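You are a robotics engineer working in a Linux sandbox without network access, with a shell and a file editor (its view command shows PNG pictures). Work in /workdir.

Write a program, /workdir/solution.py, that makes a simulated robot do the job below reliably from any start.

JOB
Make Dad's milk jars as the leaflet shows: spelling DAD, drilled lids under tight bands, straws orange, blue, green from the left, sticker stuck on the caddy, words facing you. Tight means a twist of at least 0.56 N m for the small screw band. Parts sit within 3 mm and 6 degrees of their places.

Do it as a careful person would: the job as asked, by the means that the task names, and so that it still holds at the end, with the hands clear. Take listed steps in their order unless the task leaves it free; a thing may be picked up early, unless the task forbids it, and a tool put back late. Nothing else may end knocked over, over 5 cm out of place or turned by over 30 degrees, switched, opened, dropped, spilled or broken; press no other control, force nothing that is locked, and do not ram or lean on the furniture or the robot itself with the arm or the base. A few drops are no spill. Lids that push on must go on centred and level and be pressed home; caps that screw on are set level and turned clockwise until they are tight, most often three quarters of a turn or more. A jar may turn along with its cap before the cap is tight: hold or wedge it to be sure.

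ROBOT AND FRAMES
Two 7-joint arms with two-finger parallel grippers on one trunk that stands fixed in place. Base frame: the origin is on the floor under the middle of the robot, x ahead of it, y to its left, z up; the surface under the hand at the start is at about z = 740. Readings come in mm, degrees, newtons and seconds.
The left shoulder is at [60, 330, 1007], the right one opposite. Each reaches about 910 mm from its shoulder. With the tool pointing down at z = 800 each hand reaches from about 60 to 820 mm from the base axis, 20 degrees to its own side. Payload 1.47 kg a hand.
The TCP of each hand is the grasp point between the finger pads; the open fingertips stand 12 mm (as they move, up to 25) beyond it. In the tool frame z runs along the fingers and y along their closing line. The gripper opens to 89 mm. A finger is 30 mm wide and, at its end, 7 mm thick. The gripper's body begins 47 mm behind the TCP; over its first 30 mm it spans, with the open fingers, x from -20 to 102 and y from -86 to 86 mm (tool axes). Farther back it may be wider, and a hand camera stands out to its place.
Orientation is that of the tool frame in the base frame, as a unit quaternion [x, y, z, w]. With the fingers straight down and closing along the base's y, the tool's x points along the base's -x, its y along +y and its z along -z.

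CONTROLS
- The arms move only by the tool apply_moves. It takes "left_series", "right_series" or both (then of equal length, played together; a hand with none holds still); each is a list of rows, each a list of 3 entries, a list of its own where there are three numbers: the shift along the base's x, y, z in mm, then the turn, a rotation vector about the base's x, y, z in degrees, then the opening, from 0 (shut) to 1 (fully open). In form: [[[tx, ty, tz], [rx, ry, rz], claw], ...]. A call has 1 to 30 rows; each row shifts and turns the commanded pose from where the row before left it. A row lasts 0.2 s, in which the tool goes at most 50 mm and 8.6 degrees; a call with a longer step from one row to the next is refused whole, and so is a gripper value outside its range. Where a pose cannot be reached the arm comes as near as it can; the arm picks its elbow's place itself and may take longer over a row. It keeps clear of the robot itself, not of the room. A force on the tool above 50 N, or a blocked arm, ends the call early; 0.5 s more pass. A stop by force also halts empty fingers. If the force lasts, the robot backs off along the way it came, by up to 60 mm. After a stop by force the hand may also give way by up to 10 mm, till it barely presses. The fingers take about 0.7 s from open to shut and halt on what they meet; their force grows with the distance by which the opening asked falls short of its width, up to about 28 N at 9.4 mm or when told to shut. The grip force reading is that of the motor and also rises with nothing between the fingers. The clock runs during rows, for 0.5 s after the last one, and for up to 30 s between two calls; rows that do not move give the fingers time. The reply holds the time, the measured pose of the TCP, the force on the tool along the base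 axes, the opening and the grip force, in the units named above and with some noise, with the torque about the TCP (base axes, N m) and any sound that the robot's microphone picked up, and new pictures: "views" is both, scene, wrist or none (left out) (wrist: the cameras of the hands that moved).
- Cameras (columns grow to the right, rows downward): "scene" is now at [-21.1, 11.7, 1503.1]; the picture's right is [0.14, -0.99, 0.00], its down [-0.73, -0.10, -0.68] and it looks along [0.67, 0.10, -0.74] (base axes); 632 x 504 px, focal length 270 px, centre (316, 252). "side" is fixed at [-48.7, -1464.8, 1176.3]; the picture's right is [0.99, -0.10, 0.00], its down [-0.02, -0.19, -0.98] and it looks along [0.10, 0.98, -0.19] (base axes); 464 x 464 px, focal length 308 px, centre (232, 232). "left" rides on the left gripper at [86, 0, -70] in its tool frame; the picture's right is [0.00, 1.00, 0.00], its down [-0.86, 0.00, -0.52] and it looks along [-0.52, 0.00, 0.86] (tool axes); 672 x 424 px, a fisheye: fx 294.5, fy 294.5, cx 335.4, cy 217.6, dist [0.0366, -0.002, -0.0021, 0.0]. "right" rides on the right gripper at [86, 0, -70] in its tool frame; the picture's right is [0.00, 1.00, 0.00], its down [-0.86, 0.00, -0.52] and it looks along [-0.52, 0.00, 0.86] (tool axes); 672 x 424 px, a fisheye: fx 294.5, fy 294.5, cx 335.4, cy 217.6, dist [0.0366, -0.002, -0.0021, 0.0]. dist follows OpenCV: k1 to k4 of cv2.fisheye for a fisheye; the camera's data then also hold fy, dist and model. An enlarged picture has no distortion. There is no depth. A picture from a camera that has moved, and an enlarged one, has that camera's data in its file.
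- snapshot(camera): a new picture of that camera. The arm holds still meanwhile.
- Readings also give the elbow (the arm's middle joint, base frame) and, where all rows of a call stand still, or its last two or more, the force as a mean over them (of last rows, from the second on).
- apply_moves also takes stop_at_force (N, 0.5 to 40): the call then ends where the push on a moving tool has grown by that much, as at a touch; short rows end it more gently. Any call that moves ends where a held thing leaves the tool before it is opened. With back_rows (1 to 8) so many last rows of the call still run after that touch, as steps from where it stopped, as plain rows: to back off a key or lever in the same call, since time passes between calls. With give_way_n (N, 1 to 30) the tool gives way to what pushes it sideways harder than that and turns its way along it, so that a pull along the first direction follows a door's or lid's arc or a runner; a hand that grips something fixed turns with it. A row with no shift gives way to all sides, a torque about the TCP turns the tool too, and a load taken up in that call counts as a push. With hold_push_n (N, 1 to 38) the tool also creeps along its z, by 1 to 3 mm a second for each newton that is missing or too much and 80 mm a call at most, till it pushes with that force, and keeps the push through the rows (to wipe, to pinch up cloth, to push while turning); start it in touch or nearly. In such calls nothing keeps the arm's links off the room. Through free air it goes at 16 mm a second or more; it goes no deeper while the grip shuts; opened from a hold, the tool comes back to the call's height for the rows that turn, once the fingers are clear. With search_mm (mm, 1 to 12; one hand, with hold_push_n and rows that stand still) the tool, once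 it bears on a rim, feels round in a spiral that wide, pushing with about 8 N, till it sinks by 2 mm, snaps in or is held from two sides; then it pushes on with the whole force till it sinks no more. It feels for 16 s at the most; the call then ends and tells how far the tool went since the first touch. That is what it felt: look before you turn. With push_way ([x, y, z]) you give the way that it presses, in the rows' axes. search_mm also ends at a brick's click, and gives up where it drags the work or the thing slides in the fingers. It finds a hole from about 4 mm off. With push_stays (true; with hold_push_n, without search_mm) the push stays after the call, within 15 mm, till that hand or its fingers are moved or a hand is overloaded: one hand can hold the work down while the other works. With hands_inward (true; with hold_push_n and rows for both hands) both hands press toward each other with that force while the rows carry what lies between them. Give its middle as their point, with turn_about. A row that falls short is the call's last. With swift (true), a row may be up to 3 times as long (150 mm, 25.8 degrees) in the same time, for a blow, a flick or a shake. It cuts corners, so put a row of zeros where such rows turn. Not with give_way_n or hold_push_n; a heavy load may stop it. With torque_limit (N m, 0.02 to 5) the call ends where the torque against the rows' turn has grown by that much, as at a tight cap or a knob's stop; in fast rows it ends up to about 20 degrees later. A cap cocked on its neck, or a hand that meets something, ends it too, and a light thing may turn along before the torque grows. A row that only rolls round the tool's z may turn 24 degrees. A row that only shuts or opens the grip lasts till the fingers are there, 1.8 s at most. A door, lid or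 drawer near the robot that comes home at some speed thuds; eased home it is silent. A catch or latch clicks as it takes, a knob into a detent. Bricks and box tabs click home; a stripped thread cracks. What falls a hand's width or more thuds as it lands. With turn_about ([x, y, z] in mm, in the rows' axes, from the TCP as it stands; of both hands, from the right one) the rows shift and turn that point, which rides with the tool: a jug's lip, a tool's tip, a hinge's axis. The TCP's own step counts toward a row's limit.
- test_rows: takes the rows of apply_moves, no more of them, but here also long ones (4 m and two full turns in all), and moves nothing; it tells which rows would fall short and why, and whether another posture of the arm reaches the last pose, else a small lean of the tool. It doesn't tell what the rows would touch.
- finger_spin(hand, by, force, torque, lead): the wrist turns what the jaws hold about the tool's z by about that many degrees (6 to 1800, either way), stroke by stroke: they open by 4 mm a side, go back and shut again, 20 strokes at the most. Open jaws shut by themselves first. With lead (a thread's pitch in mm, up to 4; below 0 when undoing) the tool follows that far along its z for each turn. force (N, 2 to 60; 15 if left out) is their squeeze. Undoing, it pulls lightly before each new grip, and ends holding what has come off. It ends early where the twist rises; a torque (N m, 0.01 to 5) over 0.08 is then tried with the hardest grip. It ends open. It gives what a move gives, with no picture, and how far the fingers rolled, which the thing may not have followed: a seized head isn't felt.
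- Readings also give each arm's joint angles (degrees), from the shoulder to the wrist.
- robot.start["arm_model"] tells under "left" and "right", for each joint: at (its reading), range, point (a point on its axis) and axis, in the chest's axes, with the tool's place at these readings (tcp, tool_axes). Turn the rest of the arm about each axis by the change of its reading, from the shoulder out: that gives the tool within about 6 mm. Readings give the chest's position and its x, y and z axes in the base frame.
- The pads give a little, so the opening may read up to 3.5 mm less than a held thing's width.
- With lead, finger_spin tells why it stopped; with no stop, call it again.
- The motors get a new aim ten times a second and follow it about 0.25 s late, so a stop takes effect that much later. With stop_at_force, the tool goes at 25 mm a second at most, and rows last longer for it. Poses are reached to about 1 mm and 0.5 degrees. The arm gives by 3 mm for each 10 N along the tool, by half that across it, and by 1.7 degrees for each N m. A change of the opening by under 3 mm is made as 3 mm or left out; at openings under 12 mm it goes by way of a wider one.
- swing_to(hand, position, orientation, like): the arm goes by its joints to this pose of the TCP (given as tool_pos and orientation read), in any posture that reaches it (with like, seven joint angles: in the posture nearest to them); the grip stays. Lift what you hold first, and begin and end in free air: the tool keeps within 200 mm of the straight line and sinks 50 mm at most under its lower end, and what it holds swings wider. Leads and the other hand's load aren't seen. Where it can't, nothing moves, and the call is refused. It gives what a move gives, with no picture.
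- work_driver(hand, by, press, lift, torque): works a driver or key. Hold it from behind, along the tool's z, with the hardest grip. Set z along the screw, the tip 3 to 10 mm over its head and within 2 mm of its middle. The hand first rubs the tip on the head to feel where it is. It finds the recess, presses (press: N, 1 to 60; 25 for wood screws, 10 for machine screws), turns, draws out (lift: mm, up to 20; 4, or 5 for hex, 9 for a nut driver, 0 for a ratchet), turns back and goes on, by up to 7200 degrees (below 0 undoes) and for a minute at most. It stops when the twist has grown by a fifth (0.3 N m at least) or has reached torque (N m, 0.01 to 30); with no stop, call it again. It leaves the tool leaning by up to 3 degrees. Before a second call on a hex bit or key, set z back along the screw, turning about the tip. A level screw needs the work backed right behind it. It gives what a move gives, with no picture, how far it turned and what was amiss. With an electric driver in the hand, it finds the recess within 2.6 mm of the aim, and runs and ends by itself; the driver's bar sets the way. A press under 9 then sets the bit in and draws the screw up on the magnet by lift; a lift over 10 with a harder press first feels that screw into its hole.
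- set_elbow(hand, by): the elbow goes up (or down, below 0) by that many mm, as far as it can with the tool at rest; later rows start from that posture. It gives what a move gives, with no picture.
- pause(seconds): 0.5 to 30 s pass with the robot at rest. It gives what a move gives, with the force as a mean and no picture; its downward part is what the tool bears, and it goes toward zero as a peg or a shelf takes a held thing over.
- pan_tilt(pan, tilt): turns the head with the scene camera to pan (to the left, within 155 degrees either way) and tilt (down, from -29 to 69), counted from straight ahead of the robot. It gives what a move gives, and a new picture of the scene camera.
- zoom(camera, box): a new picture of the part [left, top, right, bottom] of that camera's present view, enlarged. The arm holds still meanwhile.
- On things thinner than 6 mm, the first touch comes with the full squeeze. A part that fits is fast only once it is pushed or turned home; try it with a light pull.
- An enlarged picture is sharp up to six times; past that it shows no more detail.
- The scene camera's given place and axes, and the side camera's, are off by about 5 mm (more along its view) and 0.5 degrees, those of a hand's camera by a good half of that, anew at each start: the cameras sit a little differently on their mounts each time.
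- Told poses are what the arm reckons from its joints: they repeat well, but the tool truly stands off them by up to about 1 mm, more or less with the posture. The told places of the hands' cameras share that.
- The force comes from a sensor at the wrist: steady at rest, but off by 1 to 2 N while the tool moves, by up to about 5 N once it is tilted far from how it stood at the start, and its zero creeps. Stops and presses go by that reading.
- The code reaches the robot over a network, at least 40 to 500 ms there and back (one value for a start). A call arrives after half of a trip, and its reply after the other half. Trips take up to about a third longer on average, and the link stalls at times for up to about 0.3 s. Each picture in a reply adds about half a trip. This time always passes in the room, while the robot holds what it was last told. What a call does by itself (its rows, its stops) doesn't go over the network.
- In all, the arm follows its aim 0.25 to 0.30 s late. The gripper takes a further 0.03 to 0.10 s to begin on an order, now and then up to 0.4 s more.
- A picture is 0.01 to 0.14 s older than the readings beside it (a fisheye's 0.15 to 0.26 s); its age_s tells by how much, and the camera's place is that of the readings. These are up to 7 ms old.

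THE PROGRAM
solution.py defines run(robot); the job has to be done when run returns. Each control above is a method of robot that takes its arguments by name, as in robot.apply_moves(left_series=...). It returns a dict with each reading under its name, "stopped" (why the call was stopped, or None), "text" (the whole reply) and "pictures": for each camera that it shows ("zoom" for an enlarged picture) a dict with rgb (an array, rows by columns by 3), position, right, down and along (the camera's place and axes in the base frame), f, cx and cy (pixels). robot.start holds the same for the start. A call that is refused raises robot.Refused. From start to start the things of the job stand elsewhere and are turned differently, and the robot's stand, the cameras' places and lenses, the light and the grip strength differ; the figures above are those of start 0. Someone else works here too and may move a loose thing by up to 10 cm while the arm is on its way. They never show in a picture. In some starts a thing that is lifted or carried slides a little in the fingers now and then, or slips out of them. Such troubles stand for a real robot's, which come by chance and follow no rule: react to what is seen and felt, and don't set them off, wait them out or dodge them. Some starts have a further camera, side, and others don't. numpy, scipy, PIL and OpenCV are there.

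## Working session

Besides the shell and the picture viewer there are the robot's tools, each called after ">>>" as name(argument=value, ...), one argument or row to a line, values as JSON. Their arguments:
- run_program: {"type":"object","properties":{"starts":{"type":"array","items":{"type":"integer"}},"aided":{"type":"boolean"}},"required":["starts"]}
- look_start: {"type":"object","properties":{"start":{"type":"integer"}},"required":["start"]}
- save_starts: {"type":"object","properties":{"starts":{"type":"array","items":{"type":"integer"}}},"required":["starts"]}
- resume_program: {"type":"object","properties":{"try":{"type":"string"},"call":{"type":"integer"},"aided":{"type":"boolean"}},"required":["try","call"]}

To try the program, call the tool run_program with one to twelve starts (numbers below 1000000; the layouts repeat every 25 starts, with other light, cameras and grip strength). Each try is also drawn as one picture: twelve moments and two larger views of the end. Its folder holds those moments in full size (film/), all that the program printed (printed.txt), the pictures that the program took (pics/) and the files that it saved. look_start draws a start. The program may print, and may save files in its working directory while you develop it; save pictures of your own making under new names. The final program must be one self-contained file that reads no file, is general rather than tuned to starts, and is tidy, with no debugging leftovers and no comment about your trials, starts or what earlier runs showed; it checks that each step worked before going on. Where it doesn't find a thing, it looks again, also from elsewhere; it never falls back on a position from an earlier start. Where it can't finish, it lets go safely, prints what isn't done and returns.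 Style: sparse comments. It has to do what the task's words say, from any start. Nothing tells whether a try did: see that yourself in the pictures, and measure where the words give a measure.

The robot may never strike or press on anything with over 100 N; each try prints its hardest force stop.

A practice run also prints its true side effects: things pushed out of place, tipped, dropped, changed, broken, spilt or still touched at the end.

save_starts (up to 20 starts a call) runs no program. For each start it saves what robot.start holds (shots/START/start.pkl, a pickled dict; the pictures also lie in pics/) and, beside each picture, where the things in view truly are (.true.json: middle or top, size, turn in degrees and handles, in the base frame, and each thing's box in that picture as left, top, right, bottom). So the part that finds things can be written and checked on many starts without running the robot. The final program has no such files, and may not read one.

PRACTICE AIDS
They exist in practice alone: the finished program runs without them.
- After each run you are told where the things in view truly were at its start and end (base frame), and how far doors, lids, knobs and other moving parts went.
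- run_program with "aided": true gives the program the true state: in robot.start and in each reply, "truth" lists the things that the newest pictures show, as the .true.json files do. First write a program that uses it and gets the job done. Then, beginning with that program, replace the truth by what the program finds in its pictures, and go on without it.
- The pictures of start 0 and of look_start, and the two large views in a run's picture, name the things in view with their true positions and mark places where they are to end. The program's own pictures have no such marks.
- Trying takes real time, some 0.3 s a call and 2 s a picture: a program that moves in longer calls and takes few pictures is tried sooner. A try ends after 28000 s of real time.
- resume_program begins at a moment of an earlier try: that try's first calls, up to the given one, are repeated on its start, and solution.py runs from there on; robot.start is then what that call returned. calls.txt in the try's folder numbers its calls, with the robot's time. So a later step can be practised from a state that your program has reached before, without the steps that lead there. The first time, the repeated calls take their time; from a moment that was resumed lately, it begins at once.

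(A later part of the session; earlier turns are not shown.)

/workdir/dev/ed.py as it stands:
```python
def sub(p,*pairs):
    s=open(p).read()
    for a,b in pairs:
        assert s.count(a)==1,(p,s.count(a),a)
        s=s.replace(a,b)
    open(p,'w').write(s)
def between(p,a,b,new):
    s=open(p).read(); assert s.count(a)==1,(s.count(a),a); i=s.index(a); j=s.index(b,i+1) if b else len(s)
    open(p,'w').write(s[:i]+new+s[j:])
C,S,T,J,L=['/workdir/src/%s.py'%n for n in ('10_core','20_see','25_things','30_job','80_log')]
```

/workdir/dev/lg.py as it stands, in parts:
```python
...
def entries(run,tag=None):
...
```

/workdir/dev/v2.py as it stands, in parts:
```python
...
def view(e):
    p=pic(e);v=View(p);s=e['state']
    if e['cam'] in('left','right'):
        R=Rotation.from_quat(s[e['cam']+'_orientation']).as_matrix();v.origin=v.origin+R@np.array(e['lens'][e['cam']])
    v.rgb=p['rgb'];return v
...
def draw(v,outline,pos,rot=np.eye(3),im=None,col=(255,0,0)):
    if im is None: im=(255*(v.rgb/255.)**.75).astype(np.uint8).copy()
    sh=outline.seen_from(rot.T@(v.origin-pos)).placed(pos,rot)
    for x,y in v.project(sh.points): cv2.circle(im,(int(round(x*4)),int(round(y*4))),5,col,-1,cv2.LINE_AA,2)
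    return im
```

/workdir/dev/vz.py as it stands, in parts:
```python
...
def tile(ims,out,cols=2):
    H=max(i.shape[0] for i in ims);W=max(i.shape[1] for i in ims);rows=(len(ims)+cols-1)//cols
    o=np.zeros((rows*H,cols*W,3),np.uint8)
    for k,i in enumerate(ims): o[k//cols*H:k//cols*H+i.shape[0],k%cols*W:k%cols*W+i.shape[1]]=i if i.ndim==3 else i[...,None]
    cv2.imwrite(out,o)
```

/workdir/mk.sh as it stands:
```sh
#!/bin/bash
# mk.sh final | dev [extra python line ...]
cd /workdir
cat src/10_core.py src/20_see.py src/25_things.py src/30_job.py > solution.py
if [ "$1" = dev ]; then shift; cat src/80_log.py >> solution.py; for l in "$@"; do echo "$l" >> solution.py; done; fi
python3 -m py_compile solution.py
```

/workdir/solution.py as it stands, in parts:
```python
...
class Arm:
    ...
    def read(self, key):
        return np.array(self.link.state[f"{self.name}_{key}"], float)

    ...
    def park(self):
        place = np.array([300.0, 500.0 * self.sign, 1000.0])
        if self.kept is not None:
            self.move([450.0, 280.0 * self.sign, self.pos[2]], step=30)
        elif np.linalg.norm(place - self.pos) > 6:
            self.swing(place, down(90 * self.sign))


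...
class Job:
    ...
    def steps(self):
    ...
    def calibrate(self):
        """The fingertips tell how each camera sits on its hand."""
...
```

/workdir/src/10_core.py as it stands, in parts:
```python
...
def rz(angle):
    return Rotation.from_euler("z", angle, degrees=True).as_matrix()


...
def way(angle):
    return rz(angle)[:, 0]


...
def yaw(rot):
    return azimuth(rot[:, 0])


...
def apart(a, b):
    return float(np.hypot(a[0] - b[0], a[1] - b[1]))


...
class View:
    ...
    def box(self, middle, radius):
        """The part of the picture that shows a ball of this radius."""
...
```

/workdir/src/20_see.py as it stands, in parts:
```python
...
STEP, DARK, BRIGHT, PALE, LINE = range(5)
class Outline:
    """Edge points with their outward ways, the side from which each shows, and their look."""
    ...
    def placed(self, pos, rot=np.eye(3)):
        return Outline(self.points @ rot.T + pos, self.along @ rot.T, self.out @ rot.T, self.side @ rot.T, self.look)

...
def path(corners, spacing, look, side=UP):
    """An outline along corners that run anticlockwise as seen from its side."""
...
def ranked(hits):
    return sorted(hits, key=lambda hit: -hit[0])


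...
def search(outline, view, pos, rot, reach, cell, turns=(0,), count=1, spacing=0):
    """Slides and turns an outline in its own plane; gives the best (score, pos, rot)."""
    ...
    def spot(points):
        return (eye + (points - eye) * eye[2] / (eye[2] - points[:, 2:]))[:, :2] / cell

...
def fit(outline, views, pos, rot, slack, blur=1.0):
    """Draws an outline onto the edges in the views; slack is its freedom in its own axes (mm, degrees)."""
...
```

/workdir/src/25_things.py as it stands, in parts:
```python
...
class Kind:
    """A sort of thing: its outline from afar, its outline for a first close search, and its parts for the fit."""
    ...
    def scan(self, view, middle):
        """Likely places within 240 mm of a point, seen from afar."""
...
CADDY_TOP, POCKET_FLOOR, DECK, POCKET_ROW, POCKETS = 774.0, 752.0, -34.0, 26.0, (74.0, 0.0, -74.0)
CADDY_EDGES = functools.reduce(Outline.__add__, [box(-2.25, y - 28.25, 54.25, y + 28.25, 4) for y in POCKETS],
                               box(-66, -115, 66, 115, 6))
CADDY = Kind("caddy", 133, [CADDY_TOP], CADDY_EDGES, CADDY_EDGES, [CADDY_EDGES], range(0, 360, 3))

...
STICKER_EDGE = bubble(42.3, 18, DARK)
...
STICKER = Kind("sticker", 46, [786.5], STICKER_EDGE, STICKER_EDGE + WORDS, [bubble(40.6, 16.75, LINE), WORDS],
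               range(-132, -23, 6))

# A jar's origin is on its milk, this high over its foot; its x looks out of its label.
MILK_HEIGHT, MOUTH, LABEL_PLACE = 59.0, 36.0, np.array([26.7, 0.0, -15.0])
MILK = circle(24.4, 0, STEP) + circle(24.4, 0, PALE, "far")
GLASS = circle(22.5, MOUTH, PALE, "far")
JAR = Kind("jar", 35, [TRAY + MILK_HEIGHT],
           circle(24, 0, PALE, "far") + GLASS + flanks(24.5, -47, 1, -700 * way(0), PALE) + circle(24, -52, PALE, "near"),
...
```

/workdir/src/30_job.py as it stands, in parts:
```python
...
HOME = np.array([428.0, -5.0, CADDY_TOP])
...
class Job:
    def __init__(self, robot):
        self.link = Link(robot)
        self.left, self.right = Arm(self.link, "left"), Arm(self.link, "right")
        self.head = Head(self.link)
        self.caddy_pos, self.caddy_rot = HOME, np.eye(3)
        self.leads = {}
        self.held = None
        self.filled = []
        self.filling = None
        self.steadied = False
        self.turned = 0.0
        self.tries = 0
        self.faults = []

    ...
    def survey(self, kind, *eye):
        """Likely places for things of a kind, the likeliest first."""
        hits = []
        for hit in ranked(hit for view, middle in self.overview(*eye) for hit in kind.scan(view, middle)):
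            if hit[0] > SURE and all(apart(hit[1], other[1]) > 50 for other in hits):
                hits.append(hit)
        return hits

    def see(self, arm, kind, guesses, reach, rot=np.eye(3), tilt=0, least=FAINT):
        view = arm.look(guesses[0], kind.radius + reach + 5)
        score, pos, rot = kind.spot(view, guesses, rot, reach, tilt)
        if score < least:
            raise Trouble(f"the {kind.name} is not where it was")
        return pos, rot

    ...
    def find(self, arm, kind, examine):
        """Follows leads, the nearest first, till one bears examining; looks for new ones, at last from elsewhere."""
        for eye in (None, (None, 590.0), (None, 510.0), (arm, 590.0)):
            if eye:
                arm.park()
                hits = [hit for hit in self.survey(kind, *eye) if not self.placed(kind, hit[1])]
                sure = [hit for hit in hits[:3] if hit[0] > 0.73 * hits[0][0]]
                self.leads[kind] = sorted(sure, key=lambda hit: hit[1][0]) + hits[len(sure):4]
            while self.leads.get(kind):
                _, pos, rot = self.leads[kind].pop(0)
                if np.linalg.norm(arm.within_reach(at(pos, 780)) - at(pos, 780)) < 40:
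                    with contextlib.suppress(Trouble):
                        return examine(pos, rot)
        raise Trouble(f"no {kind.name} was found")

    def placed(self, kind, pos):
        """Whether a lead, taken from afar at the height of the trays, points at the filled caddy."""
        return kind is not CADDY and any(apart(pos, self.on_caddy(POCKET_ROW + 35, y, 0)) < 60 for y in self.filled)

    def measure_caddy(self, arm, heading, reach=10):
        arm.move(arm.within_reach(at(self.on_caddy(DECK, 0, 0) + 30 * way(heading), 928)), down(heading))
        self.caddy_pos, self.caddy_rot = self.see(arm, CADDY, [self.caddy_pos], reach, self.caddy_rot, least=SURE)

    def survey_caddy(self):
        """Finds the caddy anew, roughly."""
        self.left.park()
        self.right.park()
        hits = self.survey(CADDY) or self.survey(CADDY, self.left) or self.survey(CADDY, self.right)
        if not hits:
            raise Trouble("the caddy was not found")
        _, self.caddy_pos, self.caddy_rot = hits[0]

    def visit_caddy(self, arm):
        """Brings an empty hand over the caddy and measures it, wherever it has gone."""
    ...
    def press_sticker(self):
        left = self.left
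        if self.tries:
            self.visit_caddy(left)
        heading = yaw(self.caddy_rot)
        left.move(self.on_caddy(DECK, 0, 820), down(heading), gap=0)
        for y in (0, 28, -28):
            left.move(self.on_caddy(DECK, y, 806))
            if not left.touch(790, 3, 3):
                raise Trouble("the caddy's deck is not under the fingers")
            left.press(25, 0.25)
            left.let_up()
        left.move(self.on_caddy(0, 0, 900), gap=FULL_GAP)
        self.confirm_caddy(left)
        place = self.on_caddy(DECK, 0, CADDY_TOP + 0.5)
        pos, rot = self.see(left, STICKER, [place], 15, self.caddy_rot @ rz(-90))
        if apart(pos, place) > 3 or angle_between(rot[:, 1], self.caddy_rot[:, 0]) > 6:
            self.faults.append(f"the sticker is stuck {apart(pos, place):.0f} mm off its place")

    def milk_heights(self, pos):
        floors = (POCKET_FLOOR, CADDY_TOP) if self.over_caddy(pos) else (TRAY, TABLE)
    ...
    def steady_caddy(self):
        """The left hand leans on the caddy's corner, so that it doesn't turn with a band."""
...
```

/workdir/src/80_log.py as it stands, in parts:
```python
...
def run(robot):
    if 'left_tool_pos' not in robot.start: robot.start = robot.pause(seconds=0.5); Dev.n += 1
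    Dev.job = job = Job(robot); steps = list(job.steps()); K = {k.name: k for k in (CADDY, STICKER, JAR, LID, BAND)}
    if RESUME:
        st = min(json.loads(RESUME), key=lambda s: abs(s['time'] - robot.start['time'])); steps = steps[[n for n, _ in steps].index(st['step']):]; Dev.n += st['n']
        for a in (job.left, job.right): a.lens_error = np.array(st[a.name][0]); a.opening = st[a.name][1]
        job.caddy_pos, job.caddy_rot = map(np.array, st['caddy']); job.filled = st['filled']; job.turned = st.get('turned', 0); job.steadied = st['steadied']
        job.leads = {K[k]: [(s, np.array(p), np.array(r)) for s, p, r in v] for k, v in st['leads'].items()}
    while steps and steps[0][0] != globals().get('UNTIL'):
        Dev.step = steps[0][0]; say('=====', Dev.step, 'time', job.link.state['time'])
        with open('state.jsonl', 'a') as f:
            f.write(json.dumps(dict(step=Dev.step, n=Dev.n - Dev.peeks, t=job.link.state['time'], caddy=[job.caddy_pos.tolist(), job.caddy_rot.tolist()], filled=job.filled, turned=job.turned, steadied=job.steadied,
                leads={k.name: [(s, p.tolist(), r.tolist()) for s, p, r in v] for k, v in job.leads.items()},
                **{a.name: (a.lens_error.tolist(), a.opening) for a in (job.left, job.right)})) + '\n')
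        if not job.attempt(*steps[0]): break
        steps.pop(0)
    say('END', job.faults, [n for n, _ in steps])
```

```bash
cd /workdir; cp solution.py dev/solution_054.py; python3 - <<'EOF'
s=open('/workdir/src/80_log.py').read()
if 'CAL' not in s:
    s=s.replace("    while steps and steps[0][0] != globals().get('UNTIL'):","    if globals().get('CAL'): job.left.park(); job.right.park(); job.calibrate()\n    while steps and steps[0][0] != globals().get('UNTIL'):")
    open('/workdir/src/80_log.py','w').write(s)
EOF
cat > /tmp/res221.txt <<'EOF'
RESUME=json.dumps([dict(step='band 1',n=387,time=673.3,caddy=[[428,-4,774.],np.eye(3).tolist()],filled=[-74.,0.,74.],steadied=False,leads={},left=([0.,0,0],70),right=([0.,0,0],62))]); CAL=1
EOF
./mk.sh dev "$(cat /tmp/res221.txt)" "UNTIL='tightening band 1'" "TRIES=3"; cp /tmp/res221.txt dev/res221.txt
```

```text
(no output)
```

>>> resume_program(
  try="054_start221",
  call=387,
  aided=true,
)

```text
start 221: the program ran to its end; ended at 801 s after 75 calls; force stops 0; side effects: none; picture: runs/055_start221/film.png
truly, at the start (base frame, mm): oak jar caddy middle [535.0, 43.0, 757.0], turned -169.0 degrees; small mason jar middle [582.0, 314.0, 793.0], turned -89.0 degrees; small drilled lid middle [660.0, -185.0, 759.0], turned -90.0 degrees; striped straw middle [747.0, 298.0, 825.0], turned -89.0 degrees; small mason jar middle [599.0, 221.0, 793.0], turned -89.0 degrees; small drilled lid middle [660.0, -277.0, 759.0], turned -90.0 degrees; striped straw middle [744.0, 418.0, 825.0], turned -89.0 degrees; small mason jar middle [589.0, 407.0, 793.0], turned -89.0 degrees; small drilled lid middle [660.0, -369.0, 759.0], turned -90.0 degrees; striped straw middle [746.0, 358.0, 825.0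], turned -89.0 degrees; speech bubble sticker middle [570.0, -261.0, 786.0], turned -90.0 degrees; small screw band middle [747.0, -185.0, 753.0], turned -90.0 degrees; small screw band middle [747.0, -369.0, 753.0], turned -90.0 degrees; small screw band middle [747.0, -277.0, 753.0], turned -90.0 degrees; lid tray middle [655.0, -280.0, 763.0], turned -90.0 degrees
truly, at the end (base frame, mm): oak jar caddy middle [428.0, -4.0, 757.0], turned -90.0 degrees; small mason jar middle [452.0, -79.0, 799.0], turned -90.0 degrees; small drilled lid middle [453.0, 69.0, 847.0], turned -90.0 degrees; striped straw middle [747.0, 298.0, 825.0], turned -89.0 degrees; small mason jar middle [454.0, -5.0, 799.0], turned -90.0 degrees; small drilled lid middle [453.0, -78.0, 847.0], turned -90.0 degrees; striped straw middle [744.0, 418.0, 825.0], turned -89.0 degrees; small mason jar middle [453.0, 69.0, 799.0], turned -90.0 degrees; small drilled lid middle [454.0, -5.0, 847.0], turned -89.0 degrees; striped straw middle [746.0, 358.0, 825.0], turned -89.0 degrees; speech bubble sticker middle [394.0, -4.0, 774.0], turned -91.0 degrees; small screw band middle [747.0, -185.0, 753.0], turned -90.0 degrees; small screw band middle [747.0, -369.0, 753.0], turned -90.0 degrees; small screw band middle [747.0, -277.0, 753.0], turned -90.0 degrees
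band 1: the left hand missed the caddy
band 1: the left hand missed the caddy
band 1: the caddy is not where it was
```

View /workdir/runs/054_start221/film.png

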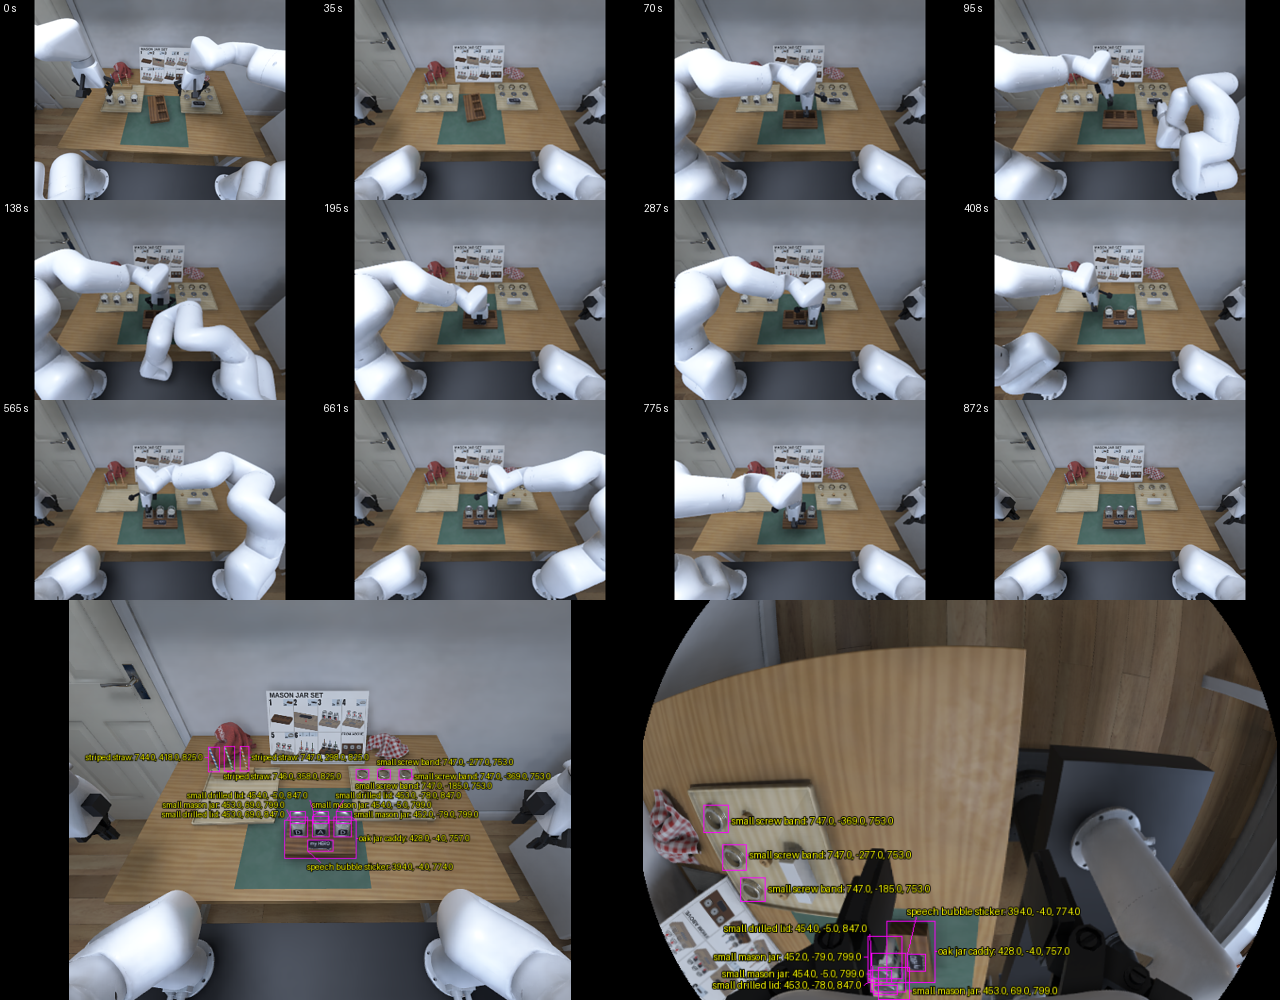

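```bash
cd /workdir; cut -c1-230 runs/055_start221/say.txt; sed -n 1,40p dev/lg.py; sed -n 1,60p dev/v2.py
```

```text
#396 904s calibrate find_fingers 0.84 [-1.36  1.04 -0.19]
#402 912s calibrate find_fingers 0.78 [-0.98  4.39 -0.41]
#403 914s ===== band 1 time 697.3
#408 921s survey caddy 0.69(427,0) 0.62(483,-2) 0.51(462,-50) 0.50(820,393) 0.50(536,-53) 0.49(823,-138)
#413 929s place_band.steady_caddy.visit_caddy.measure_caddy.see caddy 0.49 [361.61 -11.71 773.47] yaw -0.8 tilt 0.0 
#416 933s place_band.steady_caddy.visit_caddy.measure_caddy.see caddy 0.42 [358.65 -10.66 774.06] yaw -0.2 tilt 0.0 
#421 945s    place_band.steady_caddy left [309.8, 109.9, 782.3] F [-0.1, 0.0, 0.3] T [0.04, -0.01, 0.01] gap 0.0 
#421 945s TROUBLE place_band.steady_caddy the left hand missed the caddy
#429 960s survey caddy 0.70(427,0) 0.62(483,-2) 0.51(427,-73) 0.50(820,393) 0.50(823,-138) 0.49(539,-53)
#434 969s place_band.steady_caddy.visit_caddy.measure_caddy.see caddy 0.49 [361.21 -11.57 773.46] yaw -0.8 tilt 0.0 
#437 973s place_band.steady_caddy.visit_caddy.measure_caddy.see caddy 0.43 [358.94 -11.25 773.64] yaw -0.1 tilt 0.0 
#442 985s    place_band.steady_caddy left [309.2, 109.9, 782.3] F [0.0, 0.1, 0.6] T [0.06, 0.0, 0.0] gap 0.0 
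#442 985s TROUBLE place_band.steady_caddy the left hand missed the caddy
#450 999s survey caddy 0.70(427,0) 0.62(483,-2) 0.51(427,-73) 0.51(820,393) 0.50(823,-138) 0.49(533,-56)
#455 1005s place_band.steady_caddy.visit_caddy.measure_caddy.see caddy 0.50 [361.77 -11.97 773.3 ] yaw -0.7 tilt 0.0 
#458 1008s place_band.steady_caddy.visit_caddy.measure_caddy.see caddy 0.41 [358.79 -11.05 773.63] yaw -0.1 tilt 0.0 
#458 1008s TROUBLE place_band.steady_caddy.visit_caddy.measure_caddy.see the caddy is not where it was
#462 1013s END [] ['band 1', 'tightening band 1', 'band 2', 'tightening band 2', 'band 3', 'tightening band 3', 'letting go of the caddy', 'the green straw', 'the blue straw', 'the orange straw', 'the last look']
import json,glob,sys,os,cv2,numpy as np
np.set_printoptions(precision=2,suppress=True,linewidth=200)
def entries(run,tag=None):
    out=[]
    if not run.startswith('/'): run='/workdir/runs/'+run
    L=[json.loads(l) for l in open(run+'/log.jsonl')]
    F=sorted([f[:-5] for f in glob.glob(run+'/pics/*.json') if 'true' not in f],key=lambda f:int(os.path.basename(f).split('_')[0]))[-len(L):]
    for e,f in zip(L,F):
        assert f.endswith(e['name']),(f,e['n'])
        e['path']=f
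        if tag is None or e['tag']==tag or (tag.endswith('*') and e['tag'].startswith(tag[:-1])):
            e['run']=run;out.append(e)
    return out
def epath(e): return e['path']
def pic(e):
    f=epath(e);p=json.load(open(f+'.json'));p['rgb']=cv2.imread(f+'.png')[...,::-1].copy();return p
def tile(ims,out,cols=3,w=None):
    if w: ims=[cv2.resize(i,None,fx=w/i.shape[1],fy=w/i.shape[1],interpolation=cv2.INTER_AREA) for i in ims]
    H=max(i.shape[0] for i in ims);W=max(i.shape[1] for i in ims);rows=(len(ims)+cols-1)//cols
    o=np.zeros((rows*H,cols*W,3),np.uint8)
    for k,i in enumerate(ims): o[k//cols*H:k//cols*H+i.shape[0],k%cols*W:k%cols*W+i.shape[1]]=i[...,::-1] if i.ndim==3 else i[...,None]
    cv2.imwrite(out,o)
if __name__=='__main__':
    run=sys.argv[1];ims=[]
    for t in sys.argv[4:]:
        sel=None
        if ':' in t: t,sel=t.split(':');sel=[int(x) for x in sel.split(',')]
        E=entries(run,t)
        for e in (E if sel is None else [E[i] for i in sel]):
            im=pic(e)['rgb'];im=(255*(im/255.)**.75).astype(np.uint8);cv2.putText(im,'%d %s'%(e['n'],e['tag']),(5,20),0,.7,(255,255,0),2);ims.append(im)
    tile(ims,'/workdir/pics/m.png',int(sys.argv[2]),int(sys.argv[3]))
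exec(open('/workdir/dev/lg.py').read().split("if __name__")[0])
for f in ('10_core','20_see','25_things'): exec(open('/workdir/src/%s.py'%f).read())
def view(e):
    p=pic(e);v=View(p);s=e['state']
    if e['cam'] in('left','right'):
        R=Rotation.from_quat(s[e['cam']+'_orientation']).as_matrix();v.origin=v.origin+R@np.array(e['lens'][e['cam']])
    v.rgb=p['rgb'];return v
def tool(e,h='right'):
    s=e['state'];return np.array(s[h+'_tool_pos']),Rotation.from_quat(s[h+'_orientation']).as_matrix()
def draw(v,outline,pos,rot=np.eye(3),im=None,col=(255,0,0)):
    if im is None: im=(255*(v.rgb/255.)**.75).astype(np.uint8).copy()
    sh=outline.seen_from(rot.T@(v.origin-pos)).placed(pos,rot)
    for x,y in v.project(sh.points): cv2.circle(im,(int(round(x*4)),int(round(y*4))),5,col,-1,cv2.LINE_AA,2)
    return im
```

```bash
cd /workdir; cat > /tmp/v.py <<'EOF'
exec(open('/workdir/dev/v2.py').read())
E=entries('055_start221','place_band.steady_caddy.visit_caddy.measure_caddy.see')
ims=[]
for e,p in zip(E[:2],([361.6,-11.7,773.5],[358.6,-10.7,774.])):
    v=view(e);im=draw(v,CADDY_EDGES,np.array([428,-4,774.]),col=(0,255,0));im=draw(v,CADDY_EDGES,np.array(p),im=im);ims.append(im)
    print(v.origin, v.rgb.shape)
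    for h in search(CADDY.flat,v,np.array([427,0,774.]),np.eye(3),85,CADDY.cell,np.arange(-8,9,2),8,8): print('%.2f'%h[0],h[1],yaw(h[2]),'fit',CADDY.fit(v,h[1],h[2],(3,3,2,0,0,3),2*CADDY.cell)[:2])
    print('true',CADDY.fit(v,np.array([428,-4,774.]),np.eye(3),(3,3,2,0,0,3),2*CADDY.cell)[:2])
tile(ims,'/workdir/pics/m.png',2,750)
EOF
python3 /tmp/v.py; grep -h 'visit_caddy.measure_caddy.see' runs/0{46,47,50}_*/say.txt | awk '{print $5}' | sort | uniq -c | tr '\n' ';'
```

```text
[394.06 115.46 998.69] (672, 672, 3)
0.51 [367.89  -8.87 774.  ] 0.0 fit (0.48647496551479924, array([362.37, -10.56, 774.23]))
0.50 [359.02  -8.87 774.  ] 0.0 fit (0.4932895390683719, array([361.58, -11.71, 773.45]))
0.50 [367.89  -2.96 774.  ] 0.0 fit (0.4880490133335016, array([363.  ,  -4.88, 777.79]))
0.49 [427.    -5.91 774.  ] 0.0 fit (0.5962817118027058, array([426.92,  -4.7 , 776.06]))
0.49 [359.02  -2.96 774.  ] -2.0 fit (0.4818329792671733, array([362.1 ,  -5.83, 776.76]))
0.47 [347.2  -11.82 774.  ] 6.000000000000001 fit (0.4125179817617062, array([348.85, -11.87, 774.05]))
0.47 [373.8   -5.91 774.  ] -4.0 fit (0.48847571313983257, array([368.37,  -4.9 , 778.88]))
0.47 [347.2   -2.96 774.  ] -2.0 fit (0.47818855689433626, array([343.82,  -5.14, 777.42]))
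true (0.5961681909319533, array([426.96,  -4.6 , 776.08]))
[328.46 103.56 997.89] (672, 672, 3)
0.57 [424.04  -5.91 774.  ] 0.0 fit (0.5260041368369984, array([422.4 ,  -4.8 , 779.77]))
0.52 [438.82 -11.82 774.  ] -8.0 fit (0.38367228648059337, array([436.34,  -9.18, 774.8 ]))
0.52 [429.96  -8.87 774.  ] -2.0 fit (0.5278821675066038, array([422.59,  -4.85, 779.87]))
0.51 [429.96  -2.96 774.  ] -2.0 fit (0.5302122438196843, array([422.73,  -4.79, 779.73]))
0.50 [356.07  -5.91 774.  ] 0.0 fit (0.4048009607684411, array([358.27,  -4.63, 780.06]))
0.49 [424.04 -17.73 774.  ] 0.0 fit (0.4237740534787447, array([423.18, -19.45, 777.64]))
0.49 [415.18  -8.87 774.  ] -4.0 fit (0.4268287382138829, array([422. ,  -5.2, 775.2]))
0.49 [356.07 -14.78 774.  ] 0.0 fit (0.41954229525526643, array([359.02, -13.09, 772.37]))
true (0.5266906235930895, array([422.47,  -4.81, 779.78]))
      3 0.53;     13 0.54;      6 0.55;     19 0.56;     18 0.57;     22 0.58;      6 0.59;     19 0.60;     17 0.61;     13 0.62;     13 0.63;     17 0.64;      7 0.65;      3 0.66;      1 0.67;      9 0.69;      5 0.70;      7 0.71;     12 0.72;      1 0.74;      2 0.76;      1 0.77;      1 0.78;      6 0.83;      5 0.84;      5 0.85;     15 0.86;      3 0.87;
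```

View /workdir/pics/m.png

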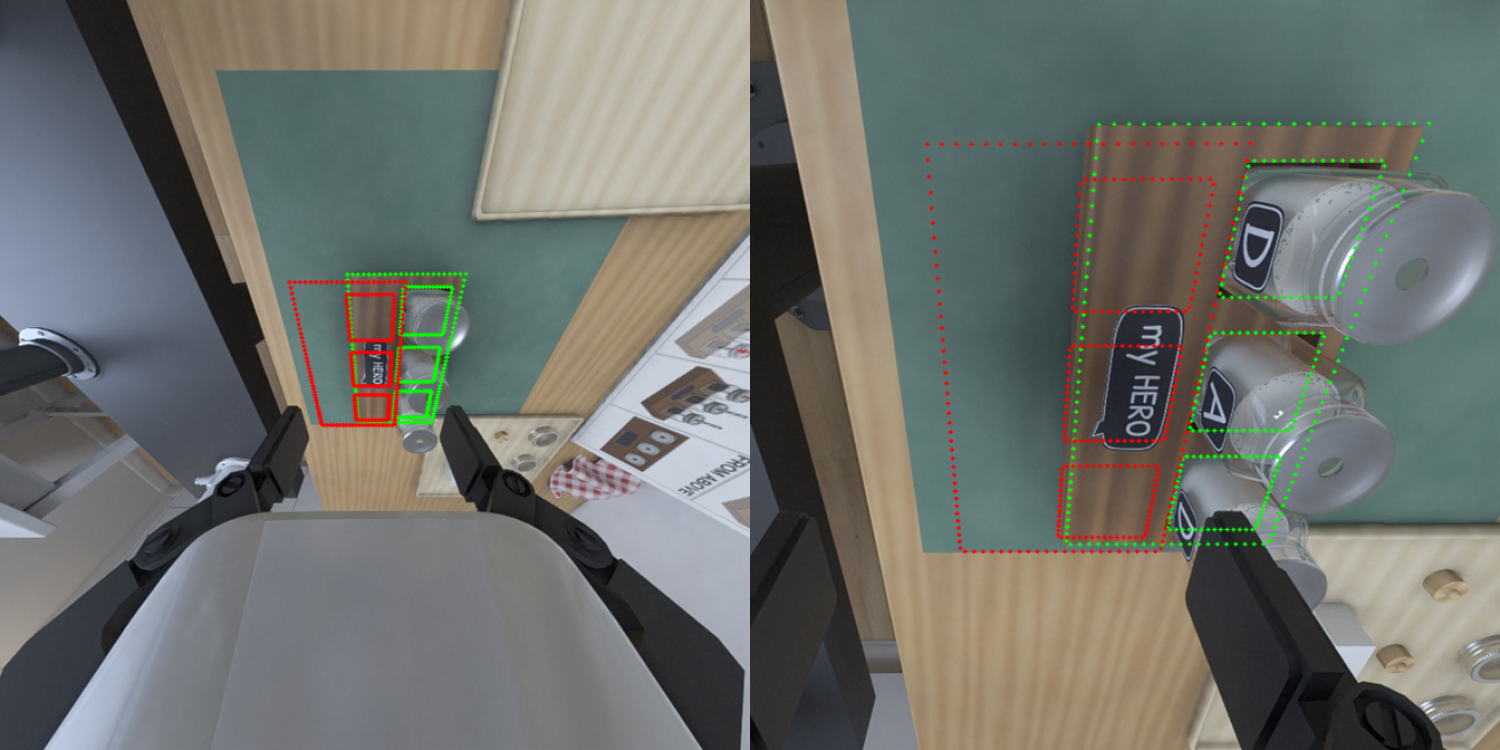

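```bash
cd /workdir; cat > /tmp/v.py <<'EOF'
exec(open('/workdir/dev/v2.py').read())
ST=STICKER_EDGE.placed(DECK*way(0),rz(-90))
add=lambda *p:functools.reduce(Outline.__add__,p)
fronts=add(*[path([(-2.25,y+28.25),(-2.25,y-28.25)],4,STEP) for y in POCKETS])
rim=path([(66,115),(-66,115),(-66,-115),(66,-115)],6,STEP)
models={'old':CADDY_EDGES,'all+st':CADDY_EDGES+ST,'box+st':box(-66,-115,66,115,4)+ST,'rim+fronts+st':rim+fronts+ST,'box+fronts+st':box(-66,-115,66,115,6)+fronts+ST}
E=entries('055_start221')
print([(e['n'],e['tag'][-20:]) for e in E][:16])
M=[e for e in E if e['tag'].endswith('measure_caddy.see')]
S=[e for e in E if 'survey' in e['tag']]
for name,m in models.items():
    K=Kind('caddy',133,[CADDY_TOP],m,m,[CADDY_EDGES],range(0,360,3));print(name,len(m.points))
    for e in M[:2]:
        v=view(e);print('   hand',' '.join('%.2f(%d,%d)'%(s,p[0],p[1]) for s,p,_ in search(m,v,np.array([427,0,774.]),np.eye(3),85,K.cell,np.arange(-8,9,2),5,25)),'spot',K.spot(v,[np.array([427,0,774.])],np.eye(3),85)[:2])
    hits=ranked(h for e,y in zip(S[:3],(330,0,-330)) for h in K.scan(view(e),np.array([590.,y,780])))
    print('   head',' '.join('%.2f(%d,%d,%d)'%(s,p[0],p[1],yaw(r)) for s,p,r in hits[:5]))
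EOF
python3 /tmp/v.py
```

```text
[(1, '__init__'), (2, '__init__'), (3, '__init__'), (396, 'calibrate'), (402, 'calibrate'), (406, 'y.<genexpr>.overview'), (407, 'y.<genexpr>.overview'), (408, 'y.<genexpr>.overview'), (413, 'dy.measure_caddy.see'), (416, 'dy.measure_caddy.see'), (427, 'y.<genexpr>.overview'), (428, 'y.<genexpr>.overview'), (429, 'y.<genexpr>.overview'), (434, 'dy.measure_caddy.see'), (437, 'dy.measure_caddy.see'), (448, 'y.<genexpr>.overview')]
old 289
   hand 0.51(367,-8) 0.49(427,-5) 0.47(341,-8) 0.43(364,-85) 0.42(361,14) spot (0.4932895390683719, array([361.58, -11.71, 773.45]))
   hand 0.57(424,-5) 0.50(356,-5) 0.47(391,-8) 0.44(447,-8) 0.42(424,17) spot (0.5278821675066038, array([422.59,  -4.85, 779.87]))
   head 0.69(427,0,0) 0.62(483,-2,177) 0.51(462,-50,-92) 0.50(820,393,-67) 0.50(536,-53,-92)
all+st 377
   hand 0.49(427,-2) 0.39(367,-8) 0.38(453,-5) 0.38(450,-85) 0.36(453,-32) spot (0.5964127938987697, array([426.92,  -4.55, 776.05]))
   hand 0.54(427,-5) 0.40(356,-5) 0.38(424,17) 0.37(391,-8) 0.37(391,-85) spot (0.5268299952691157, array([422.45,  -4.77, 779.73]))
   head 0.61(430,0,0) 0.48(483,-2,177) 0.44(825,396,-67) 0.42(884,-213,-97) 0.41(430,73,-2)
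box+st 269
   hand 0.60(427,-5) 0.47(344,-5) 0.45(453,-5) 0.43(427,20) 0.41(450,-79) spot (0.5962817118027058, array([426.92,  -4.7 , 776.06]))
   hand 0.61(427,-2) 0.41(427,20) 0.40(341,-5) 0.39(385,-8) 0.37(459,-8) spot (0.5274245072562861, array([422.53,  -4.85, 779.89]))
   head 0.61(430,0,0) 0.54(720,50,0) 0.53(717,-5,0) 0.49(474,-2,0) 0.49(883,290,-82)
rim+fronts+st 212
   hand 0.68(427,-2) 0.46(424,20) 0.42(453,-5) 0.41(438,-85) 0.40(424,47) spot (0.5964127938987697, array([426.92,  -4.55, 776.05]))
   hand 0.70(427,-2) 0.45(427,20) 0.42(376,-2) 0.40(400,-2) 0.39(432,-29) spot (0.5274245072562861, array([422.53,  -4.85, 779.89]))
   head 0.70(430,0,0) 0.59(362,0,-179) 0.50(884,-213,-97) 0.47(474,-8,0) 0.47(686,344,178)
box+fronts+st 251
   hand 0.64(427,-2) 0.44(427,20) 0.42(453,-5) 0.41(344,-5) 0.41(447,-76) spot (0.5964127938987697, array([426.92,  -4.55, 776.05]))
   hand 0.65(427,-2) 0.42(424,23) 0.42(359,-5) 0.42(382,-5) 0.38(427,-29) spot (0.5274245072562861, array([422.53,  -4.85, 779.89]))
   head 0.64(430,0,0) 0.50(362,0,-179) 0.48(720,50,0) 0.48(717,-5,0) 0.47(827,400,-64)
```

```bash
cd /workdir; cat > /tmp/e5.py <<'EOF'
exec(open('/workdir/dev/ed.py').read())
sub(T,
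('''CADDY_EDGES = functools.reduce(Outline.__add__, [box(-2.25, y - 28.25, 54.25, y + 28.25, 4) for y in POCKETS],
                               box(-66, -115, 66, 115, 6))
''','''CADDY_RIM = box(-66, -115, 66, 115, 6)
CADDY_EDGES = sum((box(-2.25, y - 28.25, 54.25, y + 28.25, 4) for y in POCKETS), CADDY_RIM)
'''),
('''               range(-132, -23, 6))
''','''               range(-132, -23, 6))

# Jars hide all but the front of the pockets; by then the sticker marks the deck.
CADDY_FRONT = sum((path([(-2.25, y + 28.25), (-2.25, y - 28.25)], 4, STEP) for y in POCKETS),
                  CADDY_RIM + STICKER_EDGE.placed(DECK * way(0), rz(-90)))
CADDY_WITH_STICKER = Kind("caddy", 133, [CADDY_TOP], CADDY_FRONT, CADDY_FRONT, [CADDY_EDGES], CADDY.turns)
'''))
sub(J,
('''        self.caddy_pos, self.caddy_rot = HOME, np.eye(3)
        self.leads = {}
''','''        self.caddy, self.caddy_pos, self.caddy_rot = CADDY, HOME, np.eye(3)
        self.leads = {}
'''),
('if not self.placed(kind, hit[1])]','if not self.placed(hit[1])]'),
('def placed(self, kind, pos):','def placed(self, pos):'),
('return kind is not CADDY and any(','return any('),
('self.see(arm, CADDY, [self.caddy_pos], reach,','self.see(arm, self.caddy, [self.caddy_pos], reach,'),
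('hits = self.survey(CADDY) or self.survey(CADDY, self.left) or self.survey(CADDY, self.right)',
 'hits = self.survey(self.caddy) or self.survey(self.caddy, self.left) or self.survey(self.caddy, self.right)'),
('''            self.faults.append(f"the sticker is stuck {apart(pos, place):.0f} mm off its place")
''','''            self.faults.append(f"the sticker is stuck {apart(pos, place):.0f} mm off its place")
        self.caddy = CADDY_WITH_STICKER
'''))
sub(L,("        job.leads = {K[k]","        if 'laying the sticker' not in [n for n, _ in steps] and steps[0][0] != 'pressing the sticker on': job.caddy = CADDY_WITH_STICKER\n        job.leads = {K[k]"))
EOF
python3 /tmp/e5.py; ./mk.sh final; python3 dev/lint.py; ./mk.sh dev "$(cat dev/res221.txt)"
```

```text
unused local spot search
unused local score search
unused local around scan
unused local letter examine_jar
unused globals []
unknown attrs []
unread attrs []
uncalled []
long lines []
```

>>> resume_program(
  try="054_start221",
  call=387,
  aided=true,
)

```text
start 221: the program ran to its end; ended at 1265 s after 298 calls; force stops 0; side effects: none; picture: runs/056_start221/film.png
truly, at the start (base frame, mm): oak jar caddy middle [535.0, 43.0, 757.0], turned -169.0 degrees; small mason jar middle [582.0, 314.0, 793.0], turned -89.0 degrees; small drilled lid middle [660.0, -185.0, 759.0], turned -90.0 degrees; striped straw middle [747.0, 298.0, 825.0], turned -89.0 degrees; small mason jar middle [599.0, 221.0, 793.0], turned -89.0 degrees; small drilled lid middle [660.0, -277.0, 759.0], turned -90.0 degrees; striped straw middle [744.0, 418.0, 825.0], turned -89.0 degrees; small mason jar middle [589.0, 407.0, 793.0], turned -89.0 degrees; small drilled lid middle [660.0,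 -369.0, 759.0], turned -90.0 degrees; striped straw middle [746.0, 358.0, 825.0], turned -89.0 degrees; speech bubble sticker middle [570.0, -261.0, 786.0], turned -90.0 degrees; small screw band middle [747.0, -185.0, 753.0], turned -90.0 degrees; small screw band middle [747.0, -369.0, 753.0], turned -90.0 degrees; small screw band middle [747.0, -277.0, 753.0], turned -90.0 degrees; lid tray middle [655.0, -280.0, 763.0], turned -90.0 degrees
truly, at the end (base frame, mm): oak jar caddy middle [426.0, -5.0, 757.0], turned -92.0 degrees; small mason jar middle [449.0, -81.0, 799.0], turned -92.0 degrees; small drilled lid middle [455.0, 67.0, 847.0], turned -91.0 degrees; striped straw middle [456.0, 68.0, 832.0], turned -121.0 degrees; small mason jar middle [451.0, -6.0, 799.0], turned -91.0 degrees; small drilled lid middle [449.0, -81.0, 847.0], turned -92.0 degrees; striped straw middle [452.0, -6.0, 832.0], turned -123.0 degrees; small mason jar middle [455.0, 67.0, 799.0], turned -91.0 degrees; small drilled lid middle [452.0, -6.0, 847.0], turned -93.0 degrees; striped straw middle [450.0, -81.0, 832.0], turned -122.0 degrees; speech bubble sticker middle [392.0, -4.0, 774.0], turned -93.0 degrees; small screw band middle [455.0, 67.0, 843.0], turned -99.0 degrees; small screw band middle [451.0, -6.0, 843.0], turned -98.0 degrees; small screw band middle [450.0, -81.0, 843.0], turned -99.0 degrees
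```

```bash
cd /workdir; grep 'caddy' runs/056_start221/say.txt | cut -c1-200 | head; ./mk.sh dev
```

```text
#408 26s survey caddy 0.64(430,0) 0.50(362,0) 0.48(720,50) 0.47(717,-5) 0.47(827,400) 0.46(881,-211)
#413 32s place_band.steady_caddy.visit_caddy.measure_caddy.see caddy 0.61 [426.76  -4.34 776.09] yaw -0.1 tilt 0.0 true [428.0, -4.0] yaw -90 tilt 0 z [740.0, 774.0]
#416 35s place_band.steady_caddy.visit_caddy.measure_caddy.see caddy 0.56 [427.42  -4.19 780.19] yaw -0.3 tilt 0.0 true [428.0, -4.0] yaw -90 tilt 0 z [740.0, 774.0]
#421 47s    place_band.steady_caddy left [378.1, 116.6, 793.9] F [0.0, 0.3, 0.6] T [0.01, -0.02, 0.02] gap 0.0 stopped in row 8 (left hand): the force on the tool changed by as much
#422 52s    place_band.steady_caddy left [377.8, 116.7, 793.7] F [-0.9, 1.2, 27.3] T [-0.09, 0.01, 0.02] gap 0.0 
#555 935s ===== letting go of the caddy time 1040.1
#564 963s survey caddy 0.61(427,-2) 0.48(717,-5) 0.48(362,0) 0.48(720,50) 0.47(822,408) 0.46(881,-211)
#569 971s leave_caddy.visit_caddy.measure_caddy.see caddy 0.62 [423.78  -5.21 775.77] yaw -1.4 tilt 0.0 true [426.0, -5.0] yaw -92 tilt 0 z [740.0, 774.0]
#572 975s leave_caddy.visit_caddy.measure_caddy.see caddy 0.56 [424.43  -5.19 779.25] yaw -1.9 tilt 0.0 true [426.0, -5.0] yaw -92 tilt 0 z [740.0, 774.0]
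```

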